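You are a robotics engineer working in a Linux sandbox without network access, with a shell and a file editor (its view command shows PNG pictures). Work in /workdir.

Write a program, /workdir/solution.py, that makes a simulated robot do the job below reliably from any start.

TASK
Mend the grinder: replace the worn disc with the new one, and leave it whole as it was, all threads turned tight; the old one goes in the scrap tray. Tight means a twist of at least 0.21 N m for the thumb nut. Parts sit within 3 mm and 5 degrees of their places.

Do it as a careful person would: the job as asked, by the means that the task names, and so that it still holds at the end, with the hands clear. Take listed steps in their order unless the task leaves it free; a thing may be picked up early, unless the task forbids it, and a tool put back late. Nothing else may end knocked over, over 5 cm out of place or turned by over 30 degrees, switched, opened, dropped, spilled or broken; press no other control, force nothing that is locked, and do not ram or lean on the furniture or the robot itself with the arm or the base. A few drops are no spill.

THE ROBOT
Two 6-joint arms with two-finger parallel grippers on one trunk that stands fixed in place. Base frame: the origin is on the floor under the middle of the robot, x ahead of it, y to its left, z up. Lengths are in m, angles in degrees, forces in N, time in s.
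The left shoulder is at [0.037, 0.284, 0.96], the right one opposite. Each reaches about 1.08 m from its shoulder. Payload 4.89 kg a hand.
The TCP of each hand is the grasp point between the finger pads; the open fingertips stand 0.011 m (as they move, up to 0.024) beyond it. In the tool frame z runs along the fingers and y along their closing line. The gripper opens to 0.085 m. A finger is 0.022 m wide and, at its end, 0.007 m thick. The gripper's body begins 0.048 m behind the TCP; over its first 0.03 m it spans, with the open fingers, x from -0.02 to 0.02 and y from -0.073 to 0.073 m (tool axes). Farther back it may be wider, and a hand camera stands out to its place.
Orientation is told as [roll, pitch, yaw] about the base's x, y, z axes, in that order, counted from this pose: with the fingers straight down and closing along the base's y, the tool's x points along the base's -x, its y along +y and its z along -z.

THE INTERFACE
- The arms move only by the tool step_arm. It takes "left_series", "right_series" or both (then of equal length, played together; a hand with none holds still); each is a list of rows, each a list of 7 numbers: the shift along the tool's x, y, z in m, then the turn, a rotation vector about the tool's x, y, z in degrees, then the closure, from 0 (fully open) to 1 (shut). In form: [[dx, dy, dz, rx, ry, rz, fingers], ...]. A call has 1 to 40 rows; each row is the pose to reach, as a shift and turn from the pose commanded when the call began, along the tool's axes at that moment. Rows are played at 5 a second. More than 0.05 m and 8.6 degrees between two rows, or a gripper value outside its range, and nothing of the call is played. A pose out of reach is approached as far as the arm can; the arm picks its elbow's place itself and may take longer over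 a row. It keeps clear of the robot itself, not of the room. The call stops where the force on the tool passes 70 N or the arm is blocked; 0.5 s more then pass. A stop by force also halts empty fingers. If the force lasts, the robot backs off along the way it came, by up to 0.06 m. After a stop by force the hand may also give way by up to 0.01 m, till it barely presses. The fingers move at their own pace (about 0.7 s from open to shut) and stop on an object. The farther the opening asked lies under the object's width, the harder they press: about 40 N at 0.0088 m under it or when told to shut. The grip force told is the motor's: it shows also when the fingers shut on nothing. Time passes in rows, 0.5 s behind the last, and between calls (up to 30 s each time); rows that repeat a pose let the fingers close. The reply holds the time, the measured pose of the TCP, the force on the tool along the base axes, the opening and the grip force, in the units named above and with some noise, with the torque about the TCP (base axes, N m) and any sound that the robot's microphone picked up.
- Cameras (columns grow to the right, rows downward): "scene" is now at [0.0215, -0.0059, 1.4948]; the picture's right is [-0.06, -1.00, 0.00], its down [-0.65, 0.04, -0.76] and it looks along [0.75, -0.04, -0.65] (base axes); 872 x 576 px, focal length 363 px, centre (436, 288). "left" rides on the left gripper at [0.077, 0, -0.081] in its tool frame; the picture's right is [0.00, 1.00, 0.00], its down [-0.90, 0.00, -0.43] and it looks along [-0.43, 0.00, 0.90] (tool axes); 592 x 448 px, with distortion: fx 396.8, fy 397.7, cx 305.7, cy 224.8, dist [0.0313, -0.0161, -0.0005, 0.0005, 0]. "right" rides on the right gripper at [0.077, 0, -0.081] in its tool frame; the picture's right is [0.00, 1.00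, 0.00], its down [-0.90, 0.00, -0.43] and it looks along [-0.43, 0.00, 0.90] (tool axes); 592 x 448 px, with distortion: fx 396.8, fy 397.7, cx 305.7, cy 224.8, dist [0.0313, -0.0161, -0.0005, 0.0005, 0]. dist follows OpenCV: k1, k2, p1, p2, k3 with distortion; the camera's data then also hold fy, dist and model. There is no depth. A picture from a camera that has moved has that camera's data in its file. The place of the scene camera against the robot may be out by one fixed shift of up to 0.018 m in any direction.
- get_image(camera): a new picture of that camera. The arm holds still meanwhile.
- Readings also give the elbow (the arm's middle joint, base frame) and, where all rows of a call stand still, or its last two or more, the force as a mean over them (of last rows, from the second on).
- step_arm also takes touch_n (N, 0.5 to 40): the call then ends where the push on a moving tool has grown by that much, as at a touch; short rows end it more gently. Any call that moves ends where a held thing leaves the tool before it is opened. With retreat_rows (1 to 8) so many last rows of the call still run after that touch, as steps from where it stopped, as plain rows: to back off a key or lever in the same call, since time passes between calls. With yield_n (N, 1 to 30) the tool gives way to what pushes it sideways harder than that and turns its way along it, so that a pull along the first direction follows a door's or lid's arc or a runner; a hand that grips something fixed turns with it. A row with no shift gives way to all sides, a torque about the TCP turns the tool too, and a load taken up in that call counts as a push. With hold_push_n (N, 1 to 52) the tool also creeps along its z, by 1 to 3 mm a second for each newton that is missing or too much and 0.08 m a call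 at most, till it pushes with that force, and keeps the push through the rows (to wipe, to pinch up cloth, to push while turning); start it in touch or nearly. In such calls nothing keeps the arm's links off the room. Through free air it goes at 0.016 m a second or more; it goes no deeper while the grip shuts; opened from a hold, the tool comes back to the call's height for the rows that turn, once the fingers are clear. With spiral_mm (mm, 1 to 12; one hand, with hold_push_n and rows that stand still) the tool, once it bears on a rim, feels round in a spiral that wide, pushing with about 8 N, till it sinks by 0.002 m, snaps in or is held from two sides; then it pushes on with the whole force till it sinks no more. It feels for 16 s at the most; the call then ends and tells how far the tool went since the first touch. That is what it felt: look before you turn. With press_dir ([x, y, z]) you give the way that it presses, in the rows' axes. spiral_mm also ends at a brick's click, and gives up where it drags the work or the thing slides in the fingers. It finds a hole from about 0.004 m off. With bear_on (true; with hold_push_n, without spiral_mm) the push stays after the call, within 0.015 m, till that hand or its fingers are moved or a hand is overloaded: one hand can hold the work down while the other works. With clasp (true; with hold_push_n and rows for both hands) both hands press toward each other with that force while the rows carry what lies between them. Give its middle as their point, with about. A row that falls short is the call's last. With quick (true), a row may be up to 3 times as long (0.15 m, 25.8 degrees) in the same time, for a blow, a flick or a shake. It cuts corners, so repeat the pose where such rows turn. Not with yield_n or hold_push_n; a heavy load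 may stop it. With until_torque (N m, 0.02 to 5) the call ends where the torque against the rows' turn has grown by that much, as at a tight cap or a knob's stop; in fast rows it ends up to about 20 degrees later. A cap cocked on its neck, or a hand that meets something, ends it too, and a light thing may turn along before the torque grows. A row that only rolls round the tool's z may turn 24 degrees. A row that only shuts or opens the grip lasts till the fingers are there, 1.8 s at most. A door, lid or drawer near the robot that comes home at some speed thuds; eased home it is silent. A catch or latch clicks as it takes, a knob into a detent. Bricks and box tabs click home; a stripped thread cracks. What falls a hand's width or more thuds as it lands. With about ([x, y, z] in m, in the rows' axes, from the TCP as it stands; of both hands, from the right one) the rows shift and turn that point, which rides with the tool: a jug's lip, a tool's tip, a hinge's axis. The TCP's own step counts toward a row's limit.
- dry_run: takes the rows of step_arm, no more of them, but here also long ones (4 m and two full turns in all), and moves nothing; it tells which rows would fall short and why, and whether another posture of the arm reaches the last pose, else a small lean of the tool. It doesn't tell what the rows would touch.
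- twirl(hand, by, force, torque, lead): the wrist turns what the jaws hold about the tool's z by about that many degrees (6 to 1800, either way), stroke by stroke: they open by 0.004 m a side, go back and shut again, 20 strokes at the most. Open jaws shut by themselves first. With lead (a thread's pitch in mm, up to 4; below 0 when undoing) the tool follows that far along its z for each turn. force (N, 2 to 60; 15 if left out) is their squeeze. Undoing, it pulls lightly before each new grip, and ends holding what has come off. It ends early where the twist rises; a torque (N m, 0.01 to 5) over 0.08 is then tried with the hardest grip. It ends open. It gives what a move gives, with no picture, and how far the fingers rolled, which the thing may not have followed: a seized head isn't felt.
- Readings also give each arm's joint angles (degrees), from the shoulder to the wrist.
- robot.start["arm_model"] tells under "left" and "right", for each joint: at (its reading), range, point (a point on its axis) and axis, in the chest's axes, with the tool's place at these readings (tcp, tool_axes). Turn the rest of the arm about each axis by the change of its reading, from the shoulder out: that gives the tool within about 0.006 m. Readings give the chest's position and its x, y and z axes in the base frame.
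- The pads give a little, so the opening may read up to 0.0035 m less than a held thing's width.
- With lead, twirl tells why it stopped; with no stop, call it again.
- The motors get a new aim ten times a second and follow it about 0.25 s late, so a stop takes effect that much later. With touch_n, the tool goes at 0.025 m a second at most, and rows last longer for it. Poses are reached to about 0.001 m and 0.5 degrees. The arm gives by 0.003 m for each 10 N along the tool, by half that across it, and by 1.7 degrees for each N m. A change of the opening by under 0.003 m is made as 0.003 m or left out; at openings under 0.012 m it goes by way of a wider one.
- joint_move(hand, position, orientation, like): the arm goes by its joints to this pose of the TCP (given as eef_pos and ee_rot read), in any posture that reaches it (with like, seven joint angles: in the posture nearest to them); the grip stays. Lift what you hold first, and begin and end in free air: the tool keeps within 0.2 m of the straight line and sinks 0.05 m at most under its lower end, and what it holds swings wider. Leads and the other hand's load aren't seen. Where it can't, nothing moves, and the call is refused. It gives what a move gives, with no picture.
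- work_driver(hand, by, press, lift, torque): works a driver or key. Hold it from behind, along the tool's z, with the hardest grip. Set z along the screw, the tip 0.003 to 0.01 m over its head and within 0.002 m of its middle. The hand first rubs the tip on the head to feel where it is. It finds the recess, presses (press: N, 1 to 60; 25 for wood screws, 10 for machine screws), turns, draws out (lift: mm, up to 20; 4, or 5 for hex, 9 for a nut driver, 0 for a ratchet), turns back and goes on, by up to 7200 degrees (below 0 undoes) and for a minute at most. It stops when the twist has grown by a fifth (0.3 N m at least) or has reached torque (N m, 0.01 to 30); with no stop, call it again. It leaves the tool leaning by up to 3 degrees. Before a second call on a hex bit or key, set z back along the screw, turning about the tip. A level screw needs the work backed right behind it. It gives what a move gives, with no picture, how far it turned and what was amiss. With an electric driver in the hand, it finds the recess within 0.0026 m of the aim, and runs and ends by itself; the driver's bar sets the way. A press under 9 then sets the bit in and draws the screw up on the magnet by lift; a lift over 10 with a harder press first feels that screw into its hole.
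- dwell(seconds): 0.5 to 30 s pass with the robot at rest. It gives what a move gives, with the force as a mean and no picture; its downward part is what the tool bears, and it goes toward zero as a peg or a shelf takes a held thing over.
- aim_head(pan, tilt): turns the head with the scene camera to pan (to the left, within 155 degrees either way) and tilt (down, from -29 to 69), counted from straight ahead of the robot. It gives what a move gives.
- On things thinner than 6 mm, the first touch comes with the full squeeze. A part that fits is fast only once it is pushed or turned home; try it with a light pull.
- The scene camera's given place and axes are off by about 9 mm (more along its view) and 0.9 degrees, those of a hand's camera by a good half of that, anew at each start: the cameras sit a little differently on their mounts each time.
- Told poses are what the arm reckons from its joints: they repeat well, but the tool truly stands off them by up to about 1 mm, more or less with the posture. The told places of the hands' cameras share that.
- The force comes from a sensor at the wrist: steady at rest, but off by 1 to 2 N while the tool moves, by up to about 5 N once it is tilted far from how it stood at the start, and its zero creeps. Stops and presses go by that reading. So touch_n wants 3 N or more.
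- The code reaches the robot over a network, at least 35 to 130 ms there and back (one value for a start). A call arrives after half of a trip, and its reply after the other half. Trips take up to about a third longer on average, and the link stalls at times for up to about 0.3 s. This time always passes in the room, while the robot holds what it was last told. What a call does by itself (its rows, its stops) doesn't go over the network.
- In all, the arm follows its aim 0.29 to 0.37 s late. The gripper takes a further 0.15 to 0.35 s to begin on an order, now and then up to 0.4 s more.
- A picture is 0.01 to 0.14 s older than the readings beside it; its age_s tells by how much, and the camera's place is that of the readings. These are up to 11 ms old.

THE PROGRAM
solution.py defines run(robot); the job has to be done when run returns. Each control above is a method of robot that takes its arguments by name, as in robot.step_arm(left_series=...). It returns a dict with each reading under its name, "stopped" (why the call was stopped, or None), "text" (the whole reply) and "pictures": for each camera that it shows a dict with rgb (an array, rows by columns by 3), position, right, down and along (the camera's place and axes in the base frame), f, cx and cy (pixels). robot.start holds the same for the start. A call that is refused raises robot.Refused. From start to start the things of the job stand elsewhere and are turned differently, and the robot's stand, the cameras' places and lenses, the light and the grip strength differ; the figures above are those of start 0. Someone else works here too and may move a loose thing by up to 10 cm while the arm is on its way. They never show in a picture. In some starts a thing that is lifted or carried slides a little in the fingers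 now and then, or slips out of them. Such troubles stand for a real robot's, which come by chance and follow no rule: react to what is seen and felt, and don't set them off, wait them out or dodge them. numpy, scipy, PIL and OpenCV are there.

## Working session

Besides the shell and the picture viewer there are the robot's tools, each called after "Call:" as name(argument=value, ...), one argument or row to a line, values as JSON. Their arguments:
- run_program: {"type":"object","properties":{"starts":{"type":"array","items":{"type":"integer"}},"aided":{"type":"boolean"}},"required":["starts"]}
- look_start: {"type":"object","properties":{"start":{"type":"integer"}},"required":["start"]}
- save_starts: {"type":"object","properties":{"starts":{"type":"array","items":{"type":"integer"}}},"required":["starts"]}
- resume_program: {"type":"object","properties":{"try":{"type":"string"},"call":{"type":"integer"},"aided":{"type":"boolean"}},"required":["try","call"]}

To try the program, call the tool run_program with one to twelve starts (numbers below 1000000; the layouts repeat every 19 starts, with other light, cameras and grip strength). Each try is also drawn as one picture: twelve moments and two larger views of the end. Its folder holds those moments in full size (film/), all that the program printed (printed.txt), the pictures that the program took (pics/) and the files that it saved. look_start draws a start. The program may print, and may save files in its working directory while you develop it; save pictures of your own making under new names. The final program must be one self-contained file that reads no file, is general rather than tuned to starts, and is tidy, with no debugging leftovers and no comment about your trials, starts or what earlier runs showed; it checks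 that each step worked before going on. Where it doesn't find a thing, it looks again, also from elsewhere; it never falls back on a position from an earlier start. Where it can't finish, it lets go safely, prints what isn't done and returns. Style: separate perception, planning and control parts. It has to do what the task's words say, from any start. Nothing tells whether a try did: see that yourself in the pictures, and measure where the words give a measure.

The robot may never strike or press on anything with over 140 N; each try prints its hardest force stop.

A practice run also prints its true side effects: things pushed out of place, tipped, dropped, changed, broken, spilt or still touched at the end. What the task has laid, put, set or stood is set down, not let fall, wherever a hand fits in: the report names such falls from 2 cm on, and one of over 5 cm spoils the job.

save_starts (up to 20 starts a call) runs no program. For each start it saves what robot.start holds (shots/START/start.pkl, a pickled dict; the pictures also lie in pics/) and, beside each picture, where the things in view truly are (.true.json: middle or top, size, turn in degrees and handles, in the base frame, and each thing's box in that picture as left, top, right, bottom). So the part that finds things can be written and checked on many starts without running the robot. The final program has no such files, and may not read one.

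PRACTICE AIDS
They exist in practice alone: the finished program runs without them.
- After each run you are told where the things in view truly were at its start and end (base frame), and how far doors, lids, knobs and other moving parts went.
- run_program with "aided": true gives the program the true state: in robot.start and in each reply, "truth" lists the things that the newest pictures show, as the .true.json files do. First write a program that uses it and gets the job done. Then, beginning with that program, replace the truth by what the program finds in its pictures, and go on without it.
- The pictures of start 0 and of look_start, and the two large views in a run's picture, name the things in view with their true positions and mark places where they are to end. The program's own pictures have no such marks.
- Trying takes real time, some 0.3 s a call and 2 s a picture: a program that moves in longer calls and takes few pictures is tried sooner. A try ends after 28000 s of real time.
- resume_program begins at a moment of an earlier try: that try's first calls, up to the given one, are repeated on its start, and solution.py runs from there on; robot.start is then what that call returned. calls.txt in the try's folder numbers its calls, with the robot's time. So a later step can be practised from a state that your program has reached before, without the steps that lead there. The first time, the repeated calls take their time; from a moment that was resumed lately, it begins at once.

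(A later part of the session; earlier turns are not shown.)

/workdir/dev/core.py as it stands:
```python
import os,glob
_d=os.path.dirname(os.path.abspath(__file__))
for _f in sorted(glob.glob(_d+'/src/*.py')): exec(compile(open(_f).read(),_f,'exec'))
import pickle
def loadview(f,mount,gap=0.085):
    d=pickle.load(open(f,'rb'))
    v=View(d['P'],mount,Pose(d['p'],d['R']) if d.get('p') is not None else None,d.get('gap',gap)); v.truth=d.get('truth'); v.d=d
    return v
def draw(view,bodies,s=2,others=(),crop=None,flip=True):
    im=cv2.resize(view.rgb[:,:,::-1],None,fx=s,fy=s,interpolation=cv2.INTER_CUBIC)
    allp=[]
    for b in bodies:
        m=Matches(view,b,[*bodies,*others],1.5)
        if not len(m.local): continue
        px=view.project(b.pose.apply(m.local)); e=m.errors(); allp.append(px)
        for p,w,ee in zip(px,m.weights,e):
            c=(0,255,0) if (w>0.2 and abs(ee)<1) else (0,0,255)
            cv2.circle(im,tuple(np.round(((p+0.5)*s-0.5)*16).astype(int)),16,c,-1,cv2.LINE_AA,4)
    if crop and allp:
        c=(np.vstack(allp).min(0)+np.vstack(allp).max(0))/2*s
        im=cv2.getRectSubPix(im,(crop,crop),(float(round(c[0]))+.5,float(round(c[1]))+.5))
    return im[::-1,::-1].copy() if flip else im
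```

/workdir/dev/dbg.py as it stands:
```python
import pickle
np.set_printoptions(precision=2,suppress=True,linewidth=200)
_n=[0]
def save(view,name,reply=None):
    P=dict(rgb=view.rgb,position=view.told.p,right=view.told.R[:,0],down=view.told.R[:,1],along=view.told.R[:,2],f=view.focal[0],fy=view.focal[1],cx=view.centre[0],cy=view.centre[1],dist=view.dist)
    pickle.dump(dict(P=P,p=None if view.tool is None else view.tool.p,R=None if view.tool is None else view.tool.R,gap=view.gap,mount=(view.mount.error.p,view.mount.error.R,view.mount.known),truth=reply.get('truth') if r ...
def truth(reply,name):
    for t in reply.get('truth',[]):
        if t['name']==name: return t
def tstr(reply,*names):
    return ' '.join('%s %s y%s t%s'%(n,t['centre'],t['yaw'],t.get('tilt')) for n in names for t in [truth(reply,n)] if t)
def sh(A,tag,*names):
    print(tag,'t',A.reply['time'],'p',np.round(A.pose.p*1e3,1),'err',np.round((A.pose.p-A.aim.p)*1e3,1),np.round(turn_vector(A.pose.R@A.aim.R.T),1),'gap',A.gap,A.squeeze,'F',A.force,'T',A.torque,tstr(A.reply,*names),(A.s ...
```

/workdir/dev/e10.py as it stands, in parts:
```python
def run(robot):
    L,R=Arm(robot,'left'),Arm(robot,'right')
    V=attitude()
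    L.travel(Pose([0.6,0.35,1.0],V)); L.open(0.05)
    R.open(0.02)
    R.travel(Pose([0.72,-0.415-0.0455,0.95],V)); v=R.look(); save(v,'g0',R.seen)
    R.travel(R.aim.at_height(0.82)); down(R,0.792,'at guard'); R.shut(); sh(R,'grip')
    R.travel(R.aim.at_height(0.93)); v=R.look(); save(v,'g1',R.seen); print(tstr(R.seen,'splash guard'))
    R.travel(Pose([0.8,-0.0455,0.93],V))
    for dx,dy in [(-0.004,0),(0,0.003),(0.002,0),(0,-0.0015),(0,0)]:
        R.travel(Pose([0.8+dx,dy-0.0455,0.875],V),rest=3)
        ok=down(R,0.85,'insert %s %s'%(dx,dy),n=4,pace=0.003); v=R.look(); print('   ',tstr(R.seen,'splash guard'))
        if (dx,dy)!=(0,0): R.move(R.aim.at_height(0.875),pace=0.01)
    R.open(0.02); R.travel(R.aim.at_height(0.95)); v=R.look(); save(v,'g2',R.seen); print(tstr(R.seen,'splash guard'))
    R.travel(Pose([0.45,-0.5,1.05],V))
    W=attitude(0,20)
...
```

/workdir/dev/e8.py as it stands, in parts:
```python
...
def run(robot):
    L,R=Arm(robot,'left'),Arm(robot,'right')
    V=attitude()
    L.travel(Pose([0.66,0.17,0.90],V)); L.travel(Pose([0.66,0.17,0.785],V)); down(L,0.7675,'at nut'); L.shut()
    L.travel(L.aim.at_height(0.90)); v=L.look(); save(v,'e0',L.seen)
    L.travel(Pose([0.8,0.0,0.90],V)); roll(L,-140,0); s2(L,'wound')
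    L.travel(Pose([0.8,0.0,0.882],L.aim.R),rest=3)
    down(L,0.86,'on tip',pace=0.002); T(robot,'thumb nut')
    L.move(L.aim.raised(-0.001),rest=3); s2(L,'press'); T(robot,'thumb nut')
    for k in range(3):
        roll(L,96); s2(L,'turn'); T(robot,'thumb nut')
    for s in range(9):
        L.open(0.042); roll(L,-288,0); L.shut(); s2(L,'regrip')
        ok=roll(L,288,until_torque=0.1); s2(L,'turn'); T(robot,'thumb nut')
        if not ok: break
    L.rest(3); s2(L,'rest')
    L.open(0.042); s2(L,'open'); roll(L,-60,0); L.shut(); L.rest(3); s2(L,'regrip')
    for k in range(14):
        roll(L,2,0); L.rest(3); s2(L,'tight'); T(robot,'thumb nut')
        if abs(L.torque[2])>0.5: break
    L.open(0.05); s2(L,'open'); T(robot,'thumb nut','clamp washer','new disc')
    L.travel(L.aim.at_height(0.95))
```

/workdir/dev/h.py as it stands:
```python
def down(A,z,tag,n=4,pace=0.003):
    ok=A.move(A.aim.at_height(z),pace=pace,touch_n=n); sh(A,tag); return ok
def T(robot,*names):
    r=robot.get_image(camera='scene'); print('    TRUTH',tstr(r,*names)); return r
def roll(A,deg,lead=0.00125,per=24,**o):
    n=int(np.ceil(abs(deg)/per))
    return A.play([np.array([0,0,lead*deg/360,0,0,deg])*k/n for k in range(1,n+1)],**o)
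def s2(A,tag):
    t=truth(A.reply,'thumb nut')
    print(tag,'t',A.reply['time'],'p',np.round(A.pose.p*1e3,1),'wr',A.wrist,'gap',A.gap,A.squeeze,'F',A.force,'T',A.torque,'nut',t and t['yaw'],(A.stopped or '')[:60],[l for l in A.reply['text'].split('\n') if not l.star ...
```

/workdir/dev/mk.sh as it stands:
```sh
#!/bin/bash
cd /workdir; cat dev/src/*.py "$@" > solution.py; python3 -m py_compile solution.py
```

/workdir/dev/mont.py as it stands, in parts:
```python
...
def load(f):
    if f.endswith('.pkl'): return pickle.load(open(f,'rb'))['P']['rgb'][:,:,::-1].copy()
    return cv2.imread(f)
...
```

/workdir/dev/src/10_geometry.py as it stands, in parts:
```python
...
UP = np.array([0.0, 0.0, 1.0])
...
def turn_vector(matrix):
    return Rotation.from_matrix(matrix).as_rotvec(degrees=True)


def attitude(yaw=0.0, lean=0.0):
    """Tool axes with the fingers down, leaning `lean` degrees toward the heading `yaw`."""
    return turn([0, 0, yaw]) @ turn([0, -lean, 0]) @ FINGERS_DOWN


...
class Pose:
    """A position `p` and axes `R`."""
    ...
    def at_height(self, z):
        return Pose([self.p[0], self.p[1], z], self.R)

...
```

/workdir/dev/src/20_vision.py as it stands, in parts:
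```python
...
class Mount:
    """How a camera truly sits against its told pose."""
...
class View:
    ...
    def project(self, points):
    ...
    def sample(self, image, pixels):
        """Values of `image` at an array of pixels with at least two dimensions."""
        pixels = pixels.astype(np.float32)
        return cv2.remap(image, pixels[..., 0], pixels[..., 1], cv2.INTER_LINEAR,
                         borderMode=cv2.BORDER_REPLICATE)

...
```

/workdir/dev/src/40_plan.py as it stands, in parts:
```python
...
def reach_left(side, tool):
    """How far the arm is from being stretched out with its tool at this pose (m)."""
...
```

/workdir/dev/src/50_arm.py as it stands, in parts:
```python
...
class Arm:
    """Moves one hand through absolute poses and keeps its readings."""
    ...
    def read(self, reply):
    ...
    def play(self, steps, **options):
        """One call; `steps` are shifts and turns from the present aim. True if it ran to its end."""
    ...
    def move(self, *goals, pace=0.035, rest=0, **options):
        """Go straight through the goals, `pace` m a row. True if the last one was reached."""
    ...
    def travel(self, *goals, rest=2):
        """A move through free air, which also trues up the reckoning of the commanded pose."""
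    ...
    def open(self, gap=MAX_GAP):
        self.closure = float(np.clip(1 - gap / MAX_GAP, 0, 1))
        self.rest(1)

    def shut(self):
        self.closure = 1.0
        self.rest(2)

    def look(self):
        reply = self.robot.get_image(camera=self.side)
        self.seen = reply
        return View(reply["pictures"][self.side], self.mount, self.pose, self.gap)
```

View /tmp/m2.png

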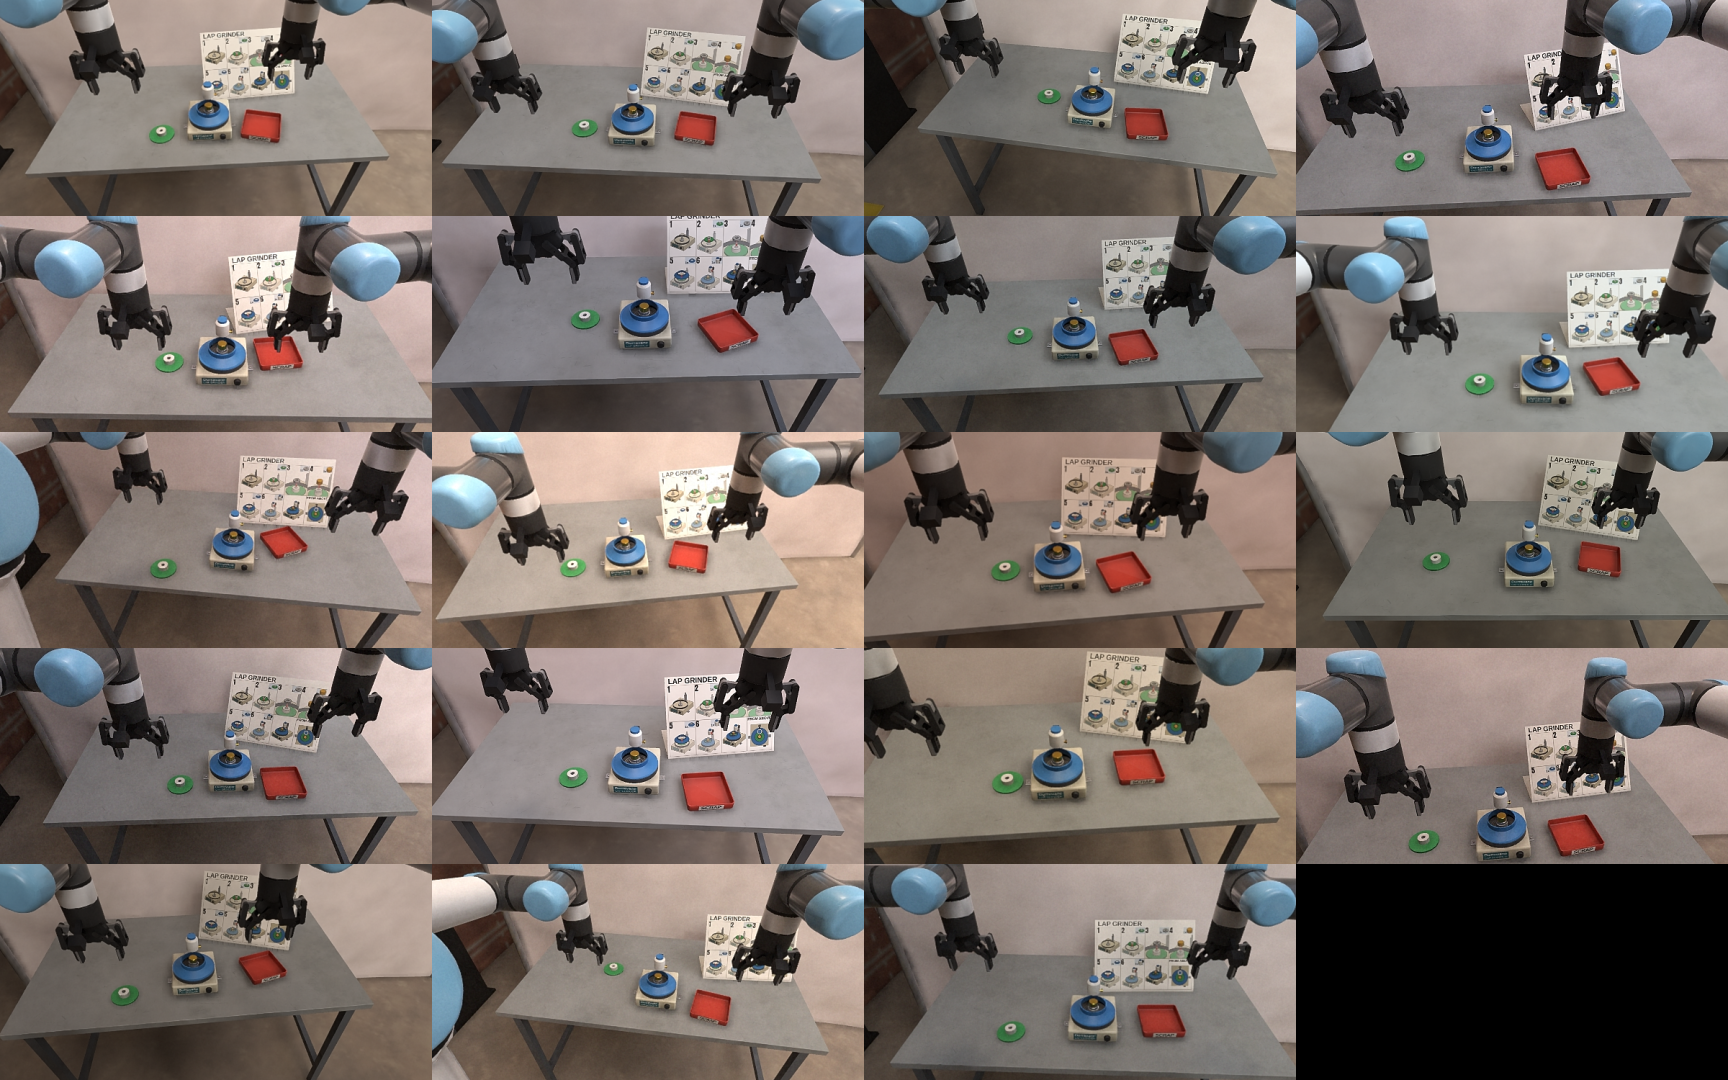

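```bash
cd /workdir; cat > /tmp/l.py <<'EOF'
exec(open('dev/core.py').read().replace('__file__','"/workdir/dev/core.py"'))
import json
for s in range(19):
    T={t['name']:t for t in json.load(open(glob.glob(f'shots/{s}/pics/*scene.true.json')[0]))['things']}
    g=np.array(T['splash guard']['centre'][:2]); d=np.array(T['new disc']['centre'][:2]); t=np.array(T['scrap tray']['centre'][:2])
    def lean(side,p,z):
        for l in range(0,45,5):
            if reach_left(side,Pose([*p,z],attitude(0,l)))>0.012: return l
    print(s,g,d,t,T['scrap tray']['yaw']+90,T.get('leaflet',{}).get('centre'),'| grinder L/R',lean('left',g,0.95),lean('right',g,0.95),'disc',lean('left',d,0.9),'tray',lean('right',t,0.92),lean('left',t,0.92))
EOF
python3 /tmp/l.py
```

```text
0 [0.8 0. ] [0.762 0.191] [ 0.774 -0.21 ] -15.0 None | grinder L/R 0 0 disc 0 tray 0 20Traceback (most recent call last):
  File "/tmp/l.py", line 5, in <module>
    g=np.array(T['splash guard']['centre'][:2]); d=np.array(T['new disc']['centre'][:2]); t=np.array(T['scrap tray']['centre'][:2])
                                                                                                     ~^^^^^^^^^^^^^^
KeyError: 'scrap tray'
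```

```bash
cd /workdir; cat > /tmp/l.py <<'EOF'
exec(open('dev/core.py').read().replace('__file__','"/workdir/dev/core.py"'))
import json
for s in range(19):
    T={t['name']:t for f in glob.glob(f'shots/{s}/pics/*.true.json') for t in json.load(open(f))['things']}
    tt=T.get('scrap tray') or T.get('lap scrap')
    g=np.array(T['splash guard']['centre'][:2]); d=np.array(T['new disc']['centre'][:2]); t=np.array(tt.get('centre',tt.get('top'))[:2])
    def lean(side,p,z):
        for l in range(0,45,5):
            if reach_left(side,Pose([*p,z],attitude(0,l)))>0.012: return l
    print(s,g,d,t,tt['yaw']+90,T.get('leaflet',{}).get('centre'),'| grinder L/R',lean('left',g,0.95),lean('right',g,0.95),'disc',lean('left',d,0.9),'tray',lean('right',t,0.92),lean('left',t,0.92))
EOF
python3 /tmp/l.py
```

```text
0 [0.8 0. ] [0.762 0.191] [ 0.774 -0.21 ] -15.0 None | grinder L/R 0 0 disc 0 tray 0 20
1 [0.85 0.1 ] [0.852 0.293] [ 0.866 -0.145] -10.0 None | grinder L/R 0 20 disc 0 tray 0 30
2 [0.85 0.1 ] [0.919 0.297] [ 0.805 -0.114] 7.0 None | grinder L/R 0 20 disc 0 tray 0 10
3 [0.8  0.05] [0.787 0.329] [ 0.713 -0.196] 9.0 None | grinder L/R 0 0 disc 0 tray 0 5
4 [0.8 0. ] [0.824 0.189] [ 0.867 -0.197] 7.0 None | grinder L/R 0 0 disc 0 tray 0 None
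5 [0.8 0. ] [0.865 0.21 ] [ 0.783 -0.276] 21.0 None | grinder L/R 0 0 disc 0 tray 0 None
6 [0.8 0. ] [0.86  0.219] [ 0.761 -0.218] 9.0 None | grinder L/R 0 0 disc 0 tray 0 20
7 [ 0.8 -0.1] [0.807 0.124] [ 0.843 -0.335] 14.0 None | grinder L/R 10 0 disc 0 tray 0 None
8 [0.8  0.05] [0.693 0.308] [ 0.892 -0.159] 27.0 None | grinder L/R 0 0 disc 0 tray 0 40
9 [0.8 0. ] [0.787 0.216] [ 0.787 -0.262] -20.0 None | grinder L/R 0 0 disc 0 tray 0 40
10 [0.8 0. ] [0.829 0.187] [ 0.773 -0.22 ] 13.0 None | grinder L/R 0 0 disc 0 tray 0 25
11 [ 0.8  -0.05] [0.849 0.294] [ 0.852 -0.322] -15.0 None | grinder L/R 0 0 disc 0 tray 0 None
12 [ 0.8  -0.05] [0.761 0.145] [ 0.744 -0.246] 1.0 None | grinder L/R 0 0 disc 0 tray 0 25
13 [0.8 0.1] [0.786 0.321] [ 0.734 -0.144] 8.0 None | grinder L/R 0 10 disc 0 tray 0 0
14 [0.8 0. ] [0.803 0.165] [ 0.837 -0.269] 1.0 None | grinder L/R 0 0 disc 0 tray 0 None
15 [ 0.8  -0.05] [0.822 0.213] [ 0.79  -0.296] 7.0 None | grinder L/R 0 0 disc 0 tray 0 None
16 [0.8 0. ] [0.738 0.263] [ 0.829 -0.279] 15.0 None | grinder L/R 0 0 disc 0 tray 0 None
17 [0.8 0.1] [0.948 0.338] [ 0.747 -0.131] -11.0 None | grinder L/R 0 10 disc 0 tray 0 0
18 [0.8 0. ] [0.75  0.291] [ 0.818 -0.249] 3.0 None | grinder L/R 0 0 disc 0 tray 0 None
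```

```bash
cd /workdir; awk '$2>1151 && $2<1158' runs/013_start0/calls.txt; awk '$2>850 && $2<858' runs/009_start0/calls.txt;  awk '$2>911 && $2<918' runs/009_start0/calls.txt; cat > dev/e11.py <<'EOF'
def run(robot):
    L,R=Arm(robot,'left'),Arm(robot,'right')
    W=attitude(0,20)
    def nfo(): L.look(); print('   ',tstr(L.seen,'drip feeder'))
    for dx,dy in [(0.0015,0),(0,-0.0015),(0.003,0)]:
        L.travel(Pose([0.892+dx,dy,0.925],W),rest=3)
        ok=down(L,0.888,'firm %s %s'%(dx,dy),n=15,pace=0.002); nfo()
        L.move(L.aim.at_height(0.925),pace=0.01)
    for dx,dy in [(0.002,0),(-0.002,0.002),(0.0035,-0.001)]:
        L.travel(Pose([0.892+dx,dy,0.925],W),rest=3)
        ok=down(L,0.888,'touch %s %s'%(dx,dy),n=4,pace=0.002)
        L.play([np.zeros(6)]*5,hold_push_n=8,spiral_mm=4,press_dir=[float(a) for a in L.aim.R.T@-UP]); sh(L,'spiral'); print(L.stopped); nfo()
        L.aim=Pose(L.pose.p,W)
        L.move(L.aim.at_height(0.925),pace=0.01)
EOF
dev/mk.sh dev/dbg.py dev/h.py dev/e11.py
```

```text
399 1154.2 s step_arm
400 1155.9 s step_arm
401 1157.6 s step_arm
402 1157.7 s get_image
182 850.8 s step_arm
183 852.7 s step_arm
184 852.8 s get_image
185 855.4 s step_arm
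186 857.3 s step_arm
187 857.4 s get_image
222 911.3 s step_arm
223 913.2 s step_arm
224 913.3 s get_image
225 915.8 s step_arm
226 917.6 s step_arm
227 917.7 s get_image
```

Call:
resume_program(
  try="013_start0",
  call=400,
  aided=true,
)

```text
start 0: the program ran to its end; ended at 1204 s after 27 calls; force stops 0; side effects: lap feeder is still touched; picture: runs/014_start0/film.png
truly, at the start (base frame, m): new disc middle [0.762, 0.191, 0.752], turned 129.0 degrees; clamp washer middle [0.8, 0.0, 0.831], turned -90.0 degrees; splash guard middle [0.8, 0.0, 0.822], turned -90.0 degrees; drip feeder middle [0.865, -0.005, 0.89], turned -90.0 degrees; thumb nut middle [0.8, 0.0, 0.844], turned -90.0 degrees; worn disc middle [0.8, 0.0, 0.814], turned -90.0 degrees; lap scrap top [0.774, -0.21, 0.744], turned -105.0 degrees; scrap tray middle [0.774, -0.21, 0.754], turned -105.0 degrees
truly, at the end (base frame, m): new disc middle [0.8, 0.0, 0.814], turned 124.0 degrees; clamp washer middle [0.8, 0.0, 0.831], turned -90.0 degrees; splash guard middle [0.799, 0.0, 0.822], turned -90.0 degrees; drip feeder middle [0.866, -0.005, 0.924], turned -90.0 degrees; thumb nut middle [0.8, 0.0, 0.844], turned 5.0 degrees; worn disc middle [0.773, -0.21, 0.756], turned -90.0 degrees; lap scrap top [0.774, -0.21, 0.744], turned -105.0 degrees; leaflet middle [1.072, -0.188, 0.873], turned -86.0 degrees; scrap tray middle [0.774, -0.21, 0.754], turned -105.0 degrees
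ed in row 11 (left hand): the force on the tool changed by as much as was asked; the  
    drip feeder [0.866, -0.007, 0.916] y-90.0 t0
firm 0.003 0 t 1170.8 p [895.   -0.2 917.4] err [-0.  -0.2 -0. ] [ 0.  -0.1  0.2] gap 0.0199 39.2 F [-0.2  0.  -0.2] T [ 0.04 -0.18 -0.02]  stopped in row 10 (left hand): the force on the tool changed by as much as was asked; the  
    drip feeder [0.869, -0.005, 0.916] y-90.0 t0
touch 0.002 0 t 1175.3 p [893.6  -0.6 916. ] err [-0.4 -0.6 -0. ] [-0.   0.4  0.2] gap 0.0199 39.4 F [-0.2 -0.2 -0.8] T [ 0.08 -0.06  0.  ]  stopped in row 7 (left hand): the force on the tool changed by as much as was asked; the c 
spiral t 1179.2 p [892.   -0.1 891.5] err [0. 0. 0.] [0. 0. 0.] gap 0.0199 40.0 F [-0.6 -0.5 -0.1] T [ 0.12 -0.17  0.03]  stopped in row 5 (left hand): it sank and bears again, or is held from two sides; the comm ['the left tool went since the first touch: [-0.0006, 0.0008, -0.0235]']
stopped in row 5 (left hand): it sank and bears again, or is held from two sides; the commanded pose is now the measured one
    drip feeder [0.866, -0.005, 0.89] y-90.0 t0
touch -0.002 0.002 t 1184.3 p [890.1   2.1 917.4] err [ 0.1  0.1 -0. ] [-0.2 -0.3 -0.4] gap 0.0199 39.5 F [0.1 0.  0.6] T [ 0.06 -0.11 -0.01]  stopped in row 7 (left hand): the force on the tool changed by as much as was asked; the c 
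spiral t 1190.4 p [891.4  -0.3 891.3] err [0. 0. 0.] [0. 0. 0.] gap 0.0199 40.1 F [-0.7 -0.1 -0.2] T [ 0.07 -0.19  0.02]  stopped in row 5 (left hand): it sank and bears again, or is held from two sides; the comm ['the left tool went since the first touch: [0.0013, -0.0023, -0.0259]']
stopped in row 5 (left hand): it sank and bears again, or is held from two sides; the commanded pose is now the measured one
    drip feeder [0.865, -0.005, 0.89] y-90.0 t1
touch 0.0035 -0.001 t 1195.7 p [895.3  -0.8 917.4] err [-0.2  0.2 -0. ] [-0.2 -1.3 -0.4] gap 0.0199 39.7 F [-0.3 -0.3  0.2] T [ 0.09 -0.16  0.02]  stopped in row 7 (left hand): the force on the tool changed by as much as was asked; the c 
spiral t 1202.7 p [891.7   0.1 891.2] err [0. 0. 0.] [0. 0. 0.] gap 0.0199 39.6 F [ 0.  -0.1  0.4] T [ 0.05 -0.13  0.  ]  stopped in row 5 (left hand): it sank and bears again, or is held from two sides; the comm ['the left tool went since the first touch: [-0.0037, 0.0008, -0.026]']
stopped in row 5 (left hand): it sank and bears again, or is held from two sides; the commanded pose is now the measured one
    drip feeder [0.865, -0.005, 0.89] y-90.0 t1
```

```bash
cd /workdir; cut -c1-400 runs/014_start0/printed.txt
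```

```text
firm 0.0015 0 t 1160.1 p [893.1  -1.2 917.2] err [-0.4 -1.2 -0. ] [ 0.  -0.1  0.1] gap 0.0199 39.3 F [-0.5 -0.3  0.7] T [ 0.09 -0.12  0.01]  stopped in row 10 (left hand): the force on the tool changed by as much as was asked; the  
    drip feeder [0.867, -0.006, 0.916] y-90.0 t0
firm 0 -0.0015 t 1165.6 p [892.3  -2.3 917.3] err [ 0.3 -0.8 -0. ] [ 0.1 -0.1  0.1] gap 0.0199 39.7 F [0.1 0.  0. ] T [ 0.06 -0.19  0.01]  stopped in row 11 (left hand): the force on the tool changed by as much as was asked; the  
    drip feeder [0.866, -0.007, 0.916] y-90.0 t0
firm 0.003 0 t 1170.8 p [895.   -0.2 917.4] err [-0.  -0.2 -0. ] [ 0.  -0.1  0.2] gap 0.0199 39.2 F [-0.2  0.  -0.2] T [ 0.04 -0.18 -0.02]  stopped in row 10 (left hand): the force on the tool changed by as much as was asked; the  
    drip feeder [0.869, -0.005, 0.916] y-90.0 t0
touch 0.002 0 t 1175.3 p [893.6  -0.6 916. ] err [-0.4 -0.6 -0. ] [-0.   0.4  0.2] gap 0.0199 39.4 F [-0.2 -0.2 -0.8] T [ 0.08 -0.06  0.  ]  stopped in row 7 (left hand): the force on the tool changed by as much as was asked; the c 
spiral t 1179.2 p [892.   -0.1 891.5] err [0. 0. 0.] [0. 0. 0.] gap 0.0199 40.0 F [-0.6 -0.5 -0.1] T [ 0.12 -0.17  0.03]  stopped in row 5 (left hand): it sank and bears again, or is held from two sides; the comm ['the left tool went since the first touch: [-0.0006, 0.0008, -0.0235]']
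stopped in row 5 (left hand): it sank and bears again, or is held from two sides; the commanded pose is now the measured one
    drip feeder [0.866, -0.005, 0.89] y-90.0 t0
touch -0.002 0.002 t 1184.3 p [890.1   2.1 917.4] err [ 0.1  0.1 -0. ] [-0.2 -0.3 -0.4] gap 0.0199 39.5 F [0.1 0.  0.6] T [ 0.06 -0.11 -0.01]  stopped in row 7 (left hand): the force on the tool changed by as much as was asked; the c 
spiral t 1190.4 p [891.4  -0.3 891.3] err [0. 0. 0.] [0. 0. 0.] gap 0.0199 40.1 F [-0.7 -0.1 -0.2] T [ 0.07 -0.19  0.02]  stopped in row 5 (left hand): it sank and bears again, or is held from two sides; the comm ['the left tool went since the first touch: [0.0013, -0.0023, -0.0259]']
stopped in row 5 (left hand): it sank and bears again, or is held from two sides; the commanded pose is now the measured one
    drip feeder [0.865, -0.005, 0.89] y-90.0 t1
touch 0.0035 -0.001 t 1195.7 p [895.3  -0.8 917.4] err [-0.2  0.2 -0. ] [-0.2 -1.3 -0.4] gap 0.0199 39.7 F [-0.3 -0.3  0.2] T [ 0.09 -0.16  0.02]  stopped in row 7 (left hand): the force on the tool changed by as much as was asked; the c 
spiral t 1202.7 p [891.7   0.1 891.2] err [0. 0. 0.] [0. 0. 0.] gap 0.0199 39.6 F [ 0.  -0.1  0.4] T [ 0.05 -0.13  0.  ]  stopped in row 5 (left hand): it sank and bears again, or is held from two sides; the comm ['the left tool went since the first touch: [-0.0037, 0.0008, -0.026]']
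stopped in row 5 (left hand): it sank and bears again, or is held from two sides; the commanded pose is now the measured one
    drip feeder [0.865, -0.005, 0.89] y-90.0 t1
```

```bash
cd /workdir; cat > dev/e11.py <<'EOF'
def trial(L,name,hi,lo,offs,y0=0,n=4):
    V=attitude()
    for dx,dy in offs:
        L.travel(Pose([0.8+dx,dy+y0,hi],V),rest=3)
        ok=L.move(L.aim.at_height(lo),pace=0.003,touch_n=n); a=np.round(L.pose.p*1e3,1); L.look(); s=tstr(L.seen,name)
        out=''
        for k in range(3):
            if L.pose.p[2]<lo+0.0045 and k: break
            L.play([np.zeros(6)]*5,hold_push_n=6,spiral_mm=4); L.look()
            out+='\n      %s %s %s'%(np.round(L.pose.p*1e3,1),(L.stopped or '')[28:70],tstr(L.seen,name))
        print(name,dx,dy,'touch at',a,s,out)
        L.aim=Pose(L.pose.p,V)
        if (dx,dy)!=(0,0): L.move(L.aim.at_height(hi),pace=0.01)
def run(robot):
    L,R=Arm(robot,'left'),Arm(robot,'right')
    V=attitude()
    trial(L,'new disc',0.895,0.833,[(0,0.0015),(0.002,0),(-0.003,0.001),(0.004,0),(0,0)])
    L.open(0.055); L.travel(L.aim.at_height(0.92))
    L.travel(Pose([0.62,0,0.92],V)); L.travel(Pose([0.62,0,0.80],V)); L.move(L.aim.at_height(0.776),pace=0.003,touch_n=4); L.shut()
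    L.travel(L.aim.at_height(0.83)); L.travel(Pose([0.66,0.17,0.83],V));L.travel(Pose([0.66,0.17,0.775],V)); L.move(L.aim.at_height(0.76),pace=0.003,touch_n=4); L.open(0.05); L.travel(L.aim.at_height(0.83))
    L.travel(Pose([0.62,0,0.83],V))
    L.travel(Pose([0.62,0,0.78],V)); L.move(L.aim.at_height(0.766),pace=0.003,touch_n=4); L.shut()
    L.travel(L.aim.at_height(0.90))
    trial(L,'clamp washer',0.885,0.849,[(0,0.0015),(0.002,0),(-0.003,0.001),(0.004,0),(0,0)])
    L.open(0.05); L.travel(L.aim.at_height(0.92))
    L.travel(Pose([0.66,0.17,0.90],V)); L.travel(Pose([0.66,0.17,0.785],V)); L.move(L.aim.at_height(0.7675),pace=0.003,touch_n=4); L.shut()
    L.travel(L.aim.at_height(0.90))
    for dx,dy in [(0.005,0),(0,0.004),(-0.003,0),(0,0.002),(0.001,0)]:
        L.travel(Pose([0.8+dx,dy,0.885],V),rest=3)
        L.move(L.aim.at_height(0.86),pace=0.002,touch_n=4); L.look(); print(dx,dy,np.round(L.pose.p*1e3,1),L.force,tstr(L.seen,'thumb nut'))
        L.move(L.aim.at_height(0.885),pace=0.003,touch_n=6); print('    up',L.stopped)
EOF
dev/mk.sh dev/dbg.py dev/h.py dev/e11.py
```

```text
(no output)
```

Call:
resume_program(
  try="009_start0",
  call=183,
  aided=true,
)

```text
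start 0: the program ran to its end; ended at 1082 s after 106 calls; force stops 0; side effects: lap nut is still touched; picture: runs/015_start0/film.png
truly, at the start (base frame, m): new disc middle [0.762, 0.191, 0.752], turned 129.0 degrees; clamp washer middle [0.8, 0.0, 0.831], turned -90.0 degrees; splash guard middle [0.8, 0.0, 0.822], turned -90.0 degrees; drip feeder middle [0.865, -0.005, 0.89], turned -90.0 degrees; thumb nut middle [0.8, 0.0, 0.844], turned -90.0 degrees; worn disc middle [0.8, 0.0, 0.814], turned -90.0 degrees; lap scrap top [0.774, -0.21, 0.744], turned -105.0 degrees; scrap tray middle [0.774, -0.21, 0.754], turned -105.0 degrees
truly, at the end (base frame, m): new disc middle [0.8, 0.0, 0.814], turned 110.0 degrees; clamp washer middle [0.8, 0.0, 0.831], turned -91.0 degrees; splash guard middle [0.72, -0.415, 0.76], turned -90.0 degrees; thumb nut middle [0.801, 0.0, 0.868], turned -148.0 degrees; worn disc middle [0.773, -0.21, 0.756], turned -90.0 degrees; lap scrap top [0.774, -0.21, 0.744], turned -105.0 degrees; scrap tray middle [0.774, -0.21, 0.754], turned -105.0 degrees; leaflet middle [1.072, -0.188, 0.873], turned -86.0 degrees
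 [0.799, 0.0, 0.814] y127.0 t0
new disc 0.002 0 touch at [801.4  -0.5 864. ] new disc [0.802, 0.0, 0.843] y126.0 t4 
      [799.4  -0.3 834.9] : it sank and bears again, or is held from new disc [0.8, 0.0, 0.814] y124.0 t0
new disc -0.003 0.001 touch at [797.3   0.3 862.2] new disc [0.799, 0.001, 0.842] y120.0 t5 
      [797.5  -0.7 834.7] : it sank and bears again, or is held from new disc [0.8, -0.001, 0.814] y111.0 t0
new disc 0.004 0 touch at [804.2  -1.  878.9] new disc [0.807, -0.001, 0.858] y111.0 t0 
      [798.5  -1.1 863.3] : it sank and bears again, or is held from new disc [0.801, -0.001, 0.842] y111.0 t1
      [796.9  -0.1 834.7]  new disc [0.8, 0.0, 0.814] y110.0 t0
new disc 0 0 touch at [798.1  -0.7 862.8] new disc [0.801, -0.001, 0.842] y110.0 t0 
      [797.5  -0.8 834.5] : it sank and bears again, or is held from new disc [0.8, 0.0, 0.814] y110.0 t0
clamp washer 0 0.0015 touch at [800.6   0.9 856.9] clamp washer [0.8, 0.001, 0.836] y-90.0 t0 
      [800.3  -0.4 852.1] : it sank and bears again, or is held from clamp washer [0.799, 0.0, 0.831] y-90.0 t0
clamp washer 0.002 0 touch at [801.3  -0.6 856.2] clamp washer [0.801, 0.0, 0.835] y-90.0 t1 
      [800.2  -0.1 852. ] : it sank and bears again, or is held from clamp washer [0.8, 0.0, 0.831] y-90.0 t0
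clamp washer -0.003 0.001 touch at [797.6   0.8 870.8] clamp washer [0.797, 0.001, 0.85] y-90.0 t1 
      [799.8  -0.2 852. ] : it sank and bears again, or is held from clamp washer [0.799, 0.0, 0.831] y-91.0 t0
clamp washer 0.004 0 touch at [804.3  -0.5 870.3] clamp washer [0.804, 0.0, 0.849] y-91.0 t2 
      [802.1  -0.4 855.8] : it sank and bears again, or is held from clamp washer [0.801, 0.0, 0.835] y-91.0 t6
      [800.2  -0.2 851.5] : it sank and bears again, or is held from clamp washer [0.8, 0.0, 0.831] y-91.0 t0
clamp washer 0 0 touch at [799.9  -0.2 851.5] clamp washer [0.8, 0.0, 0.831] y-91.0 t0 
      [800.9  -0.7 851.7] : it sank and bears again, or is held from clamp washer [0.8, 0.0, 0.831] y-91.0 t0
0.005 0 [805.2   0.1 873.8] [1.4 0.7 0.8] thumb nut [0.805, 0.0, 0.855] y-147.0 t1
    up None
0 0.004 [800.3   3.9 874. ] [0.4 1.2 0.9] thumb nut [0.8, 0.004, 0.855] y-147.0 t1
    up None
-0.003 0 [798.4   0.1 872.7] [ 1.8  0.9 -0.1] thumb nut [0.799, 0.0, 0.854] y-147.0 t0
    up None
0 0.002 [799.8   1.2 873. ] [ 1.3 -0.8  0. ] thumb nut [0.8, 0.002, 0.854] y-147.0 t0
    up None
0.001 0 [800.1  -0.4 870.4] [-0.6  1.5 -3.7] thumb nut [0.8, 0.0, 0.852] y-148.0 t0
    up None
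```

```bash
cd /workdir; cut -c1-400 runs/015_start0/printed.txt | head -16
```

```text
new disc 0 0.0015 touch at [799.   -0.  862.9] new disc [0.8, 0.0, 0.842] y128.0 t0 
      [798.6  -0.2 835.3] : it sank and bears again, or is held from new disc [0.799, 0.0, 0.814] y127.0 t0
new disc 0.002 0 touch at [801.4  -0.5 864. ] new disc [0.802, 0.0, 0.843] y126.0 t4 
      [799.4  -0.3 834.9] : it sank and bears again, or is held from new disc [0.8, 0.0, 0.814] y124.0 t0
new disc -0.003 0.001 touch at [797.3   0.3 862.2] new disc [0.799, 0.001, 0.842] y120.0 t5 
      [797.5  -0.7 834.7] : it sank and bears again, or is held from new disc [0.8, -0.001, 0.814] y111.0 t0
new disc 0.004 0 touch at [804.2  -1.  878.9] new disc [0.807, -0.001, 0.858] y111.0 t0 
      [798.5  -1.1 863.3] : it sank and bears again, or is held from new disc [0.801, -0.001, 0.842] y111.0 t1
      [796.9  -0.1 834.7]  new disc [0.8, 0.0, 0.814] y110.0 t0
new disc 0 0 touch at [798.1  -0.7 862.8] new disc [0.801, -0.001, 0.842] y110.0 t0 
      [797.5  -0.8 834.5] : it sank and bears again, or is held from new disc [0.8, 0.0, 0.814] y110.0 t0
clamp washer 0 0.0015 touch at [800.6   0.9 856.9] clamp washer [0.8, 0.001, 0.836] y-90.0 t0 
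      [800.3  -0.4 852.1] : it sank and bears again, or is held from clamp washer [0.799, 0.0, 0.831] y-90.0 t0
clamp washer 0.002 0 touch at [801.3  -0.6 856.2] clamp washer [0.801, 0.0, 0.835] y-90.0 t1 
      [800.2  -0.1 852. ] : it sank and bears again, or is held from clamp washer [0.8, 0.0, 0.831] y-90.0 t0
clamp washer -0.003 0.001 touch at [797.6   0.8 870.8] clamp washer [0.797, 0.001, 0.85] y-90.0 t1 
```

```bash
cd /workdir; cat > /tmp/rect.py <<'EOF'
exec(open('dev/core.py').read().replace('__file__','"/workdir/dev/core.py"'))
MM=pickle.load(open('/tmp/MM.pkl','rb'))
def M(s,side):
    m=Mount(); m.error=Pose(*MM[(s,side)]); m.known=True; return m
print({k:(np.round(v[0]*1e3,1),np.round(turn_vector(v[1]),2)) for k,v in MM.items() if k[0]==0})
ims=[]
for f,z in (('runs/008_start0/left0.pkl',0.79),('runs/008_start0/left4.pkl',0.79),('runs/008_start0/right1.pkl',0.79)):
    v=loadview(f,M(0,'left' if 'left' in f else 'right'))
    t=np.arange(-0.14,0.14,0.0005)
    X,Y=np.meshgrid(-t,-t,indexing='ij')
    P=np.stack([X+0.8,Y,0*X+z],-1)
    im=v.sample(v.rgb,v.project(P))[:,:,::-1].copy()
    for k in range(0,560,40):
        cv2.line(im,(k,0),(k,8),(0,0,255)); cv2.line(im,(0,k),(8,k),(0,0,255)); cv2.putText(im,str(140-k//2),(10,k+4),0,0.35,(0,0,255)); cv2.putText(im,str(140-k//2),(k-10,20),0,0.35,(0,0,255))
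    ims.append(im)
cv2.imwrite('/tmp/m2.png',np.hstack(ims))
EOF
python3 /tmp/rect.py; cp /tmp/MM.pkl dev/MM.pkl
```

```text
{(0, 'left'): (array([-4.2,  4.2, -0.5]), array([-0.19,  0.6 ,  0.15])), (0, 'right'): (array([ 0.8, -1.8, -2.1]), array([ 0.28, -0.1 , -0.28]))}
```

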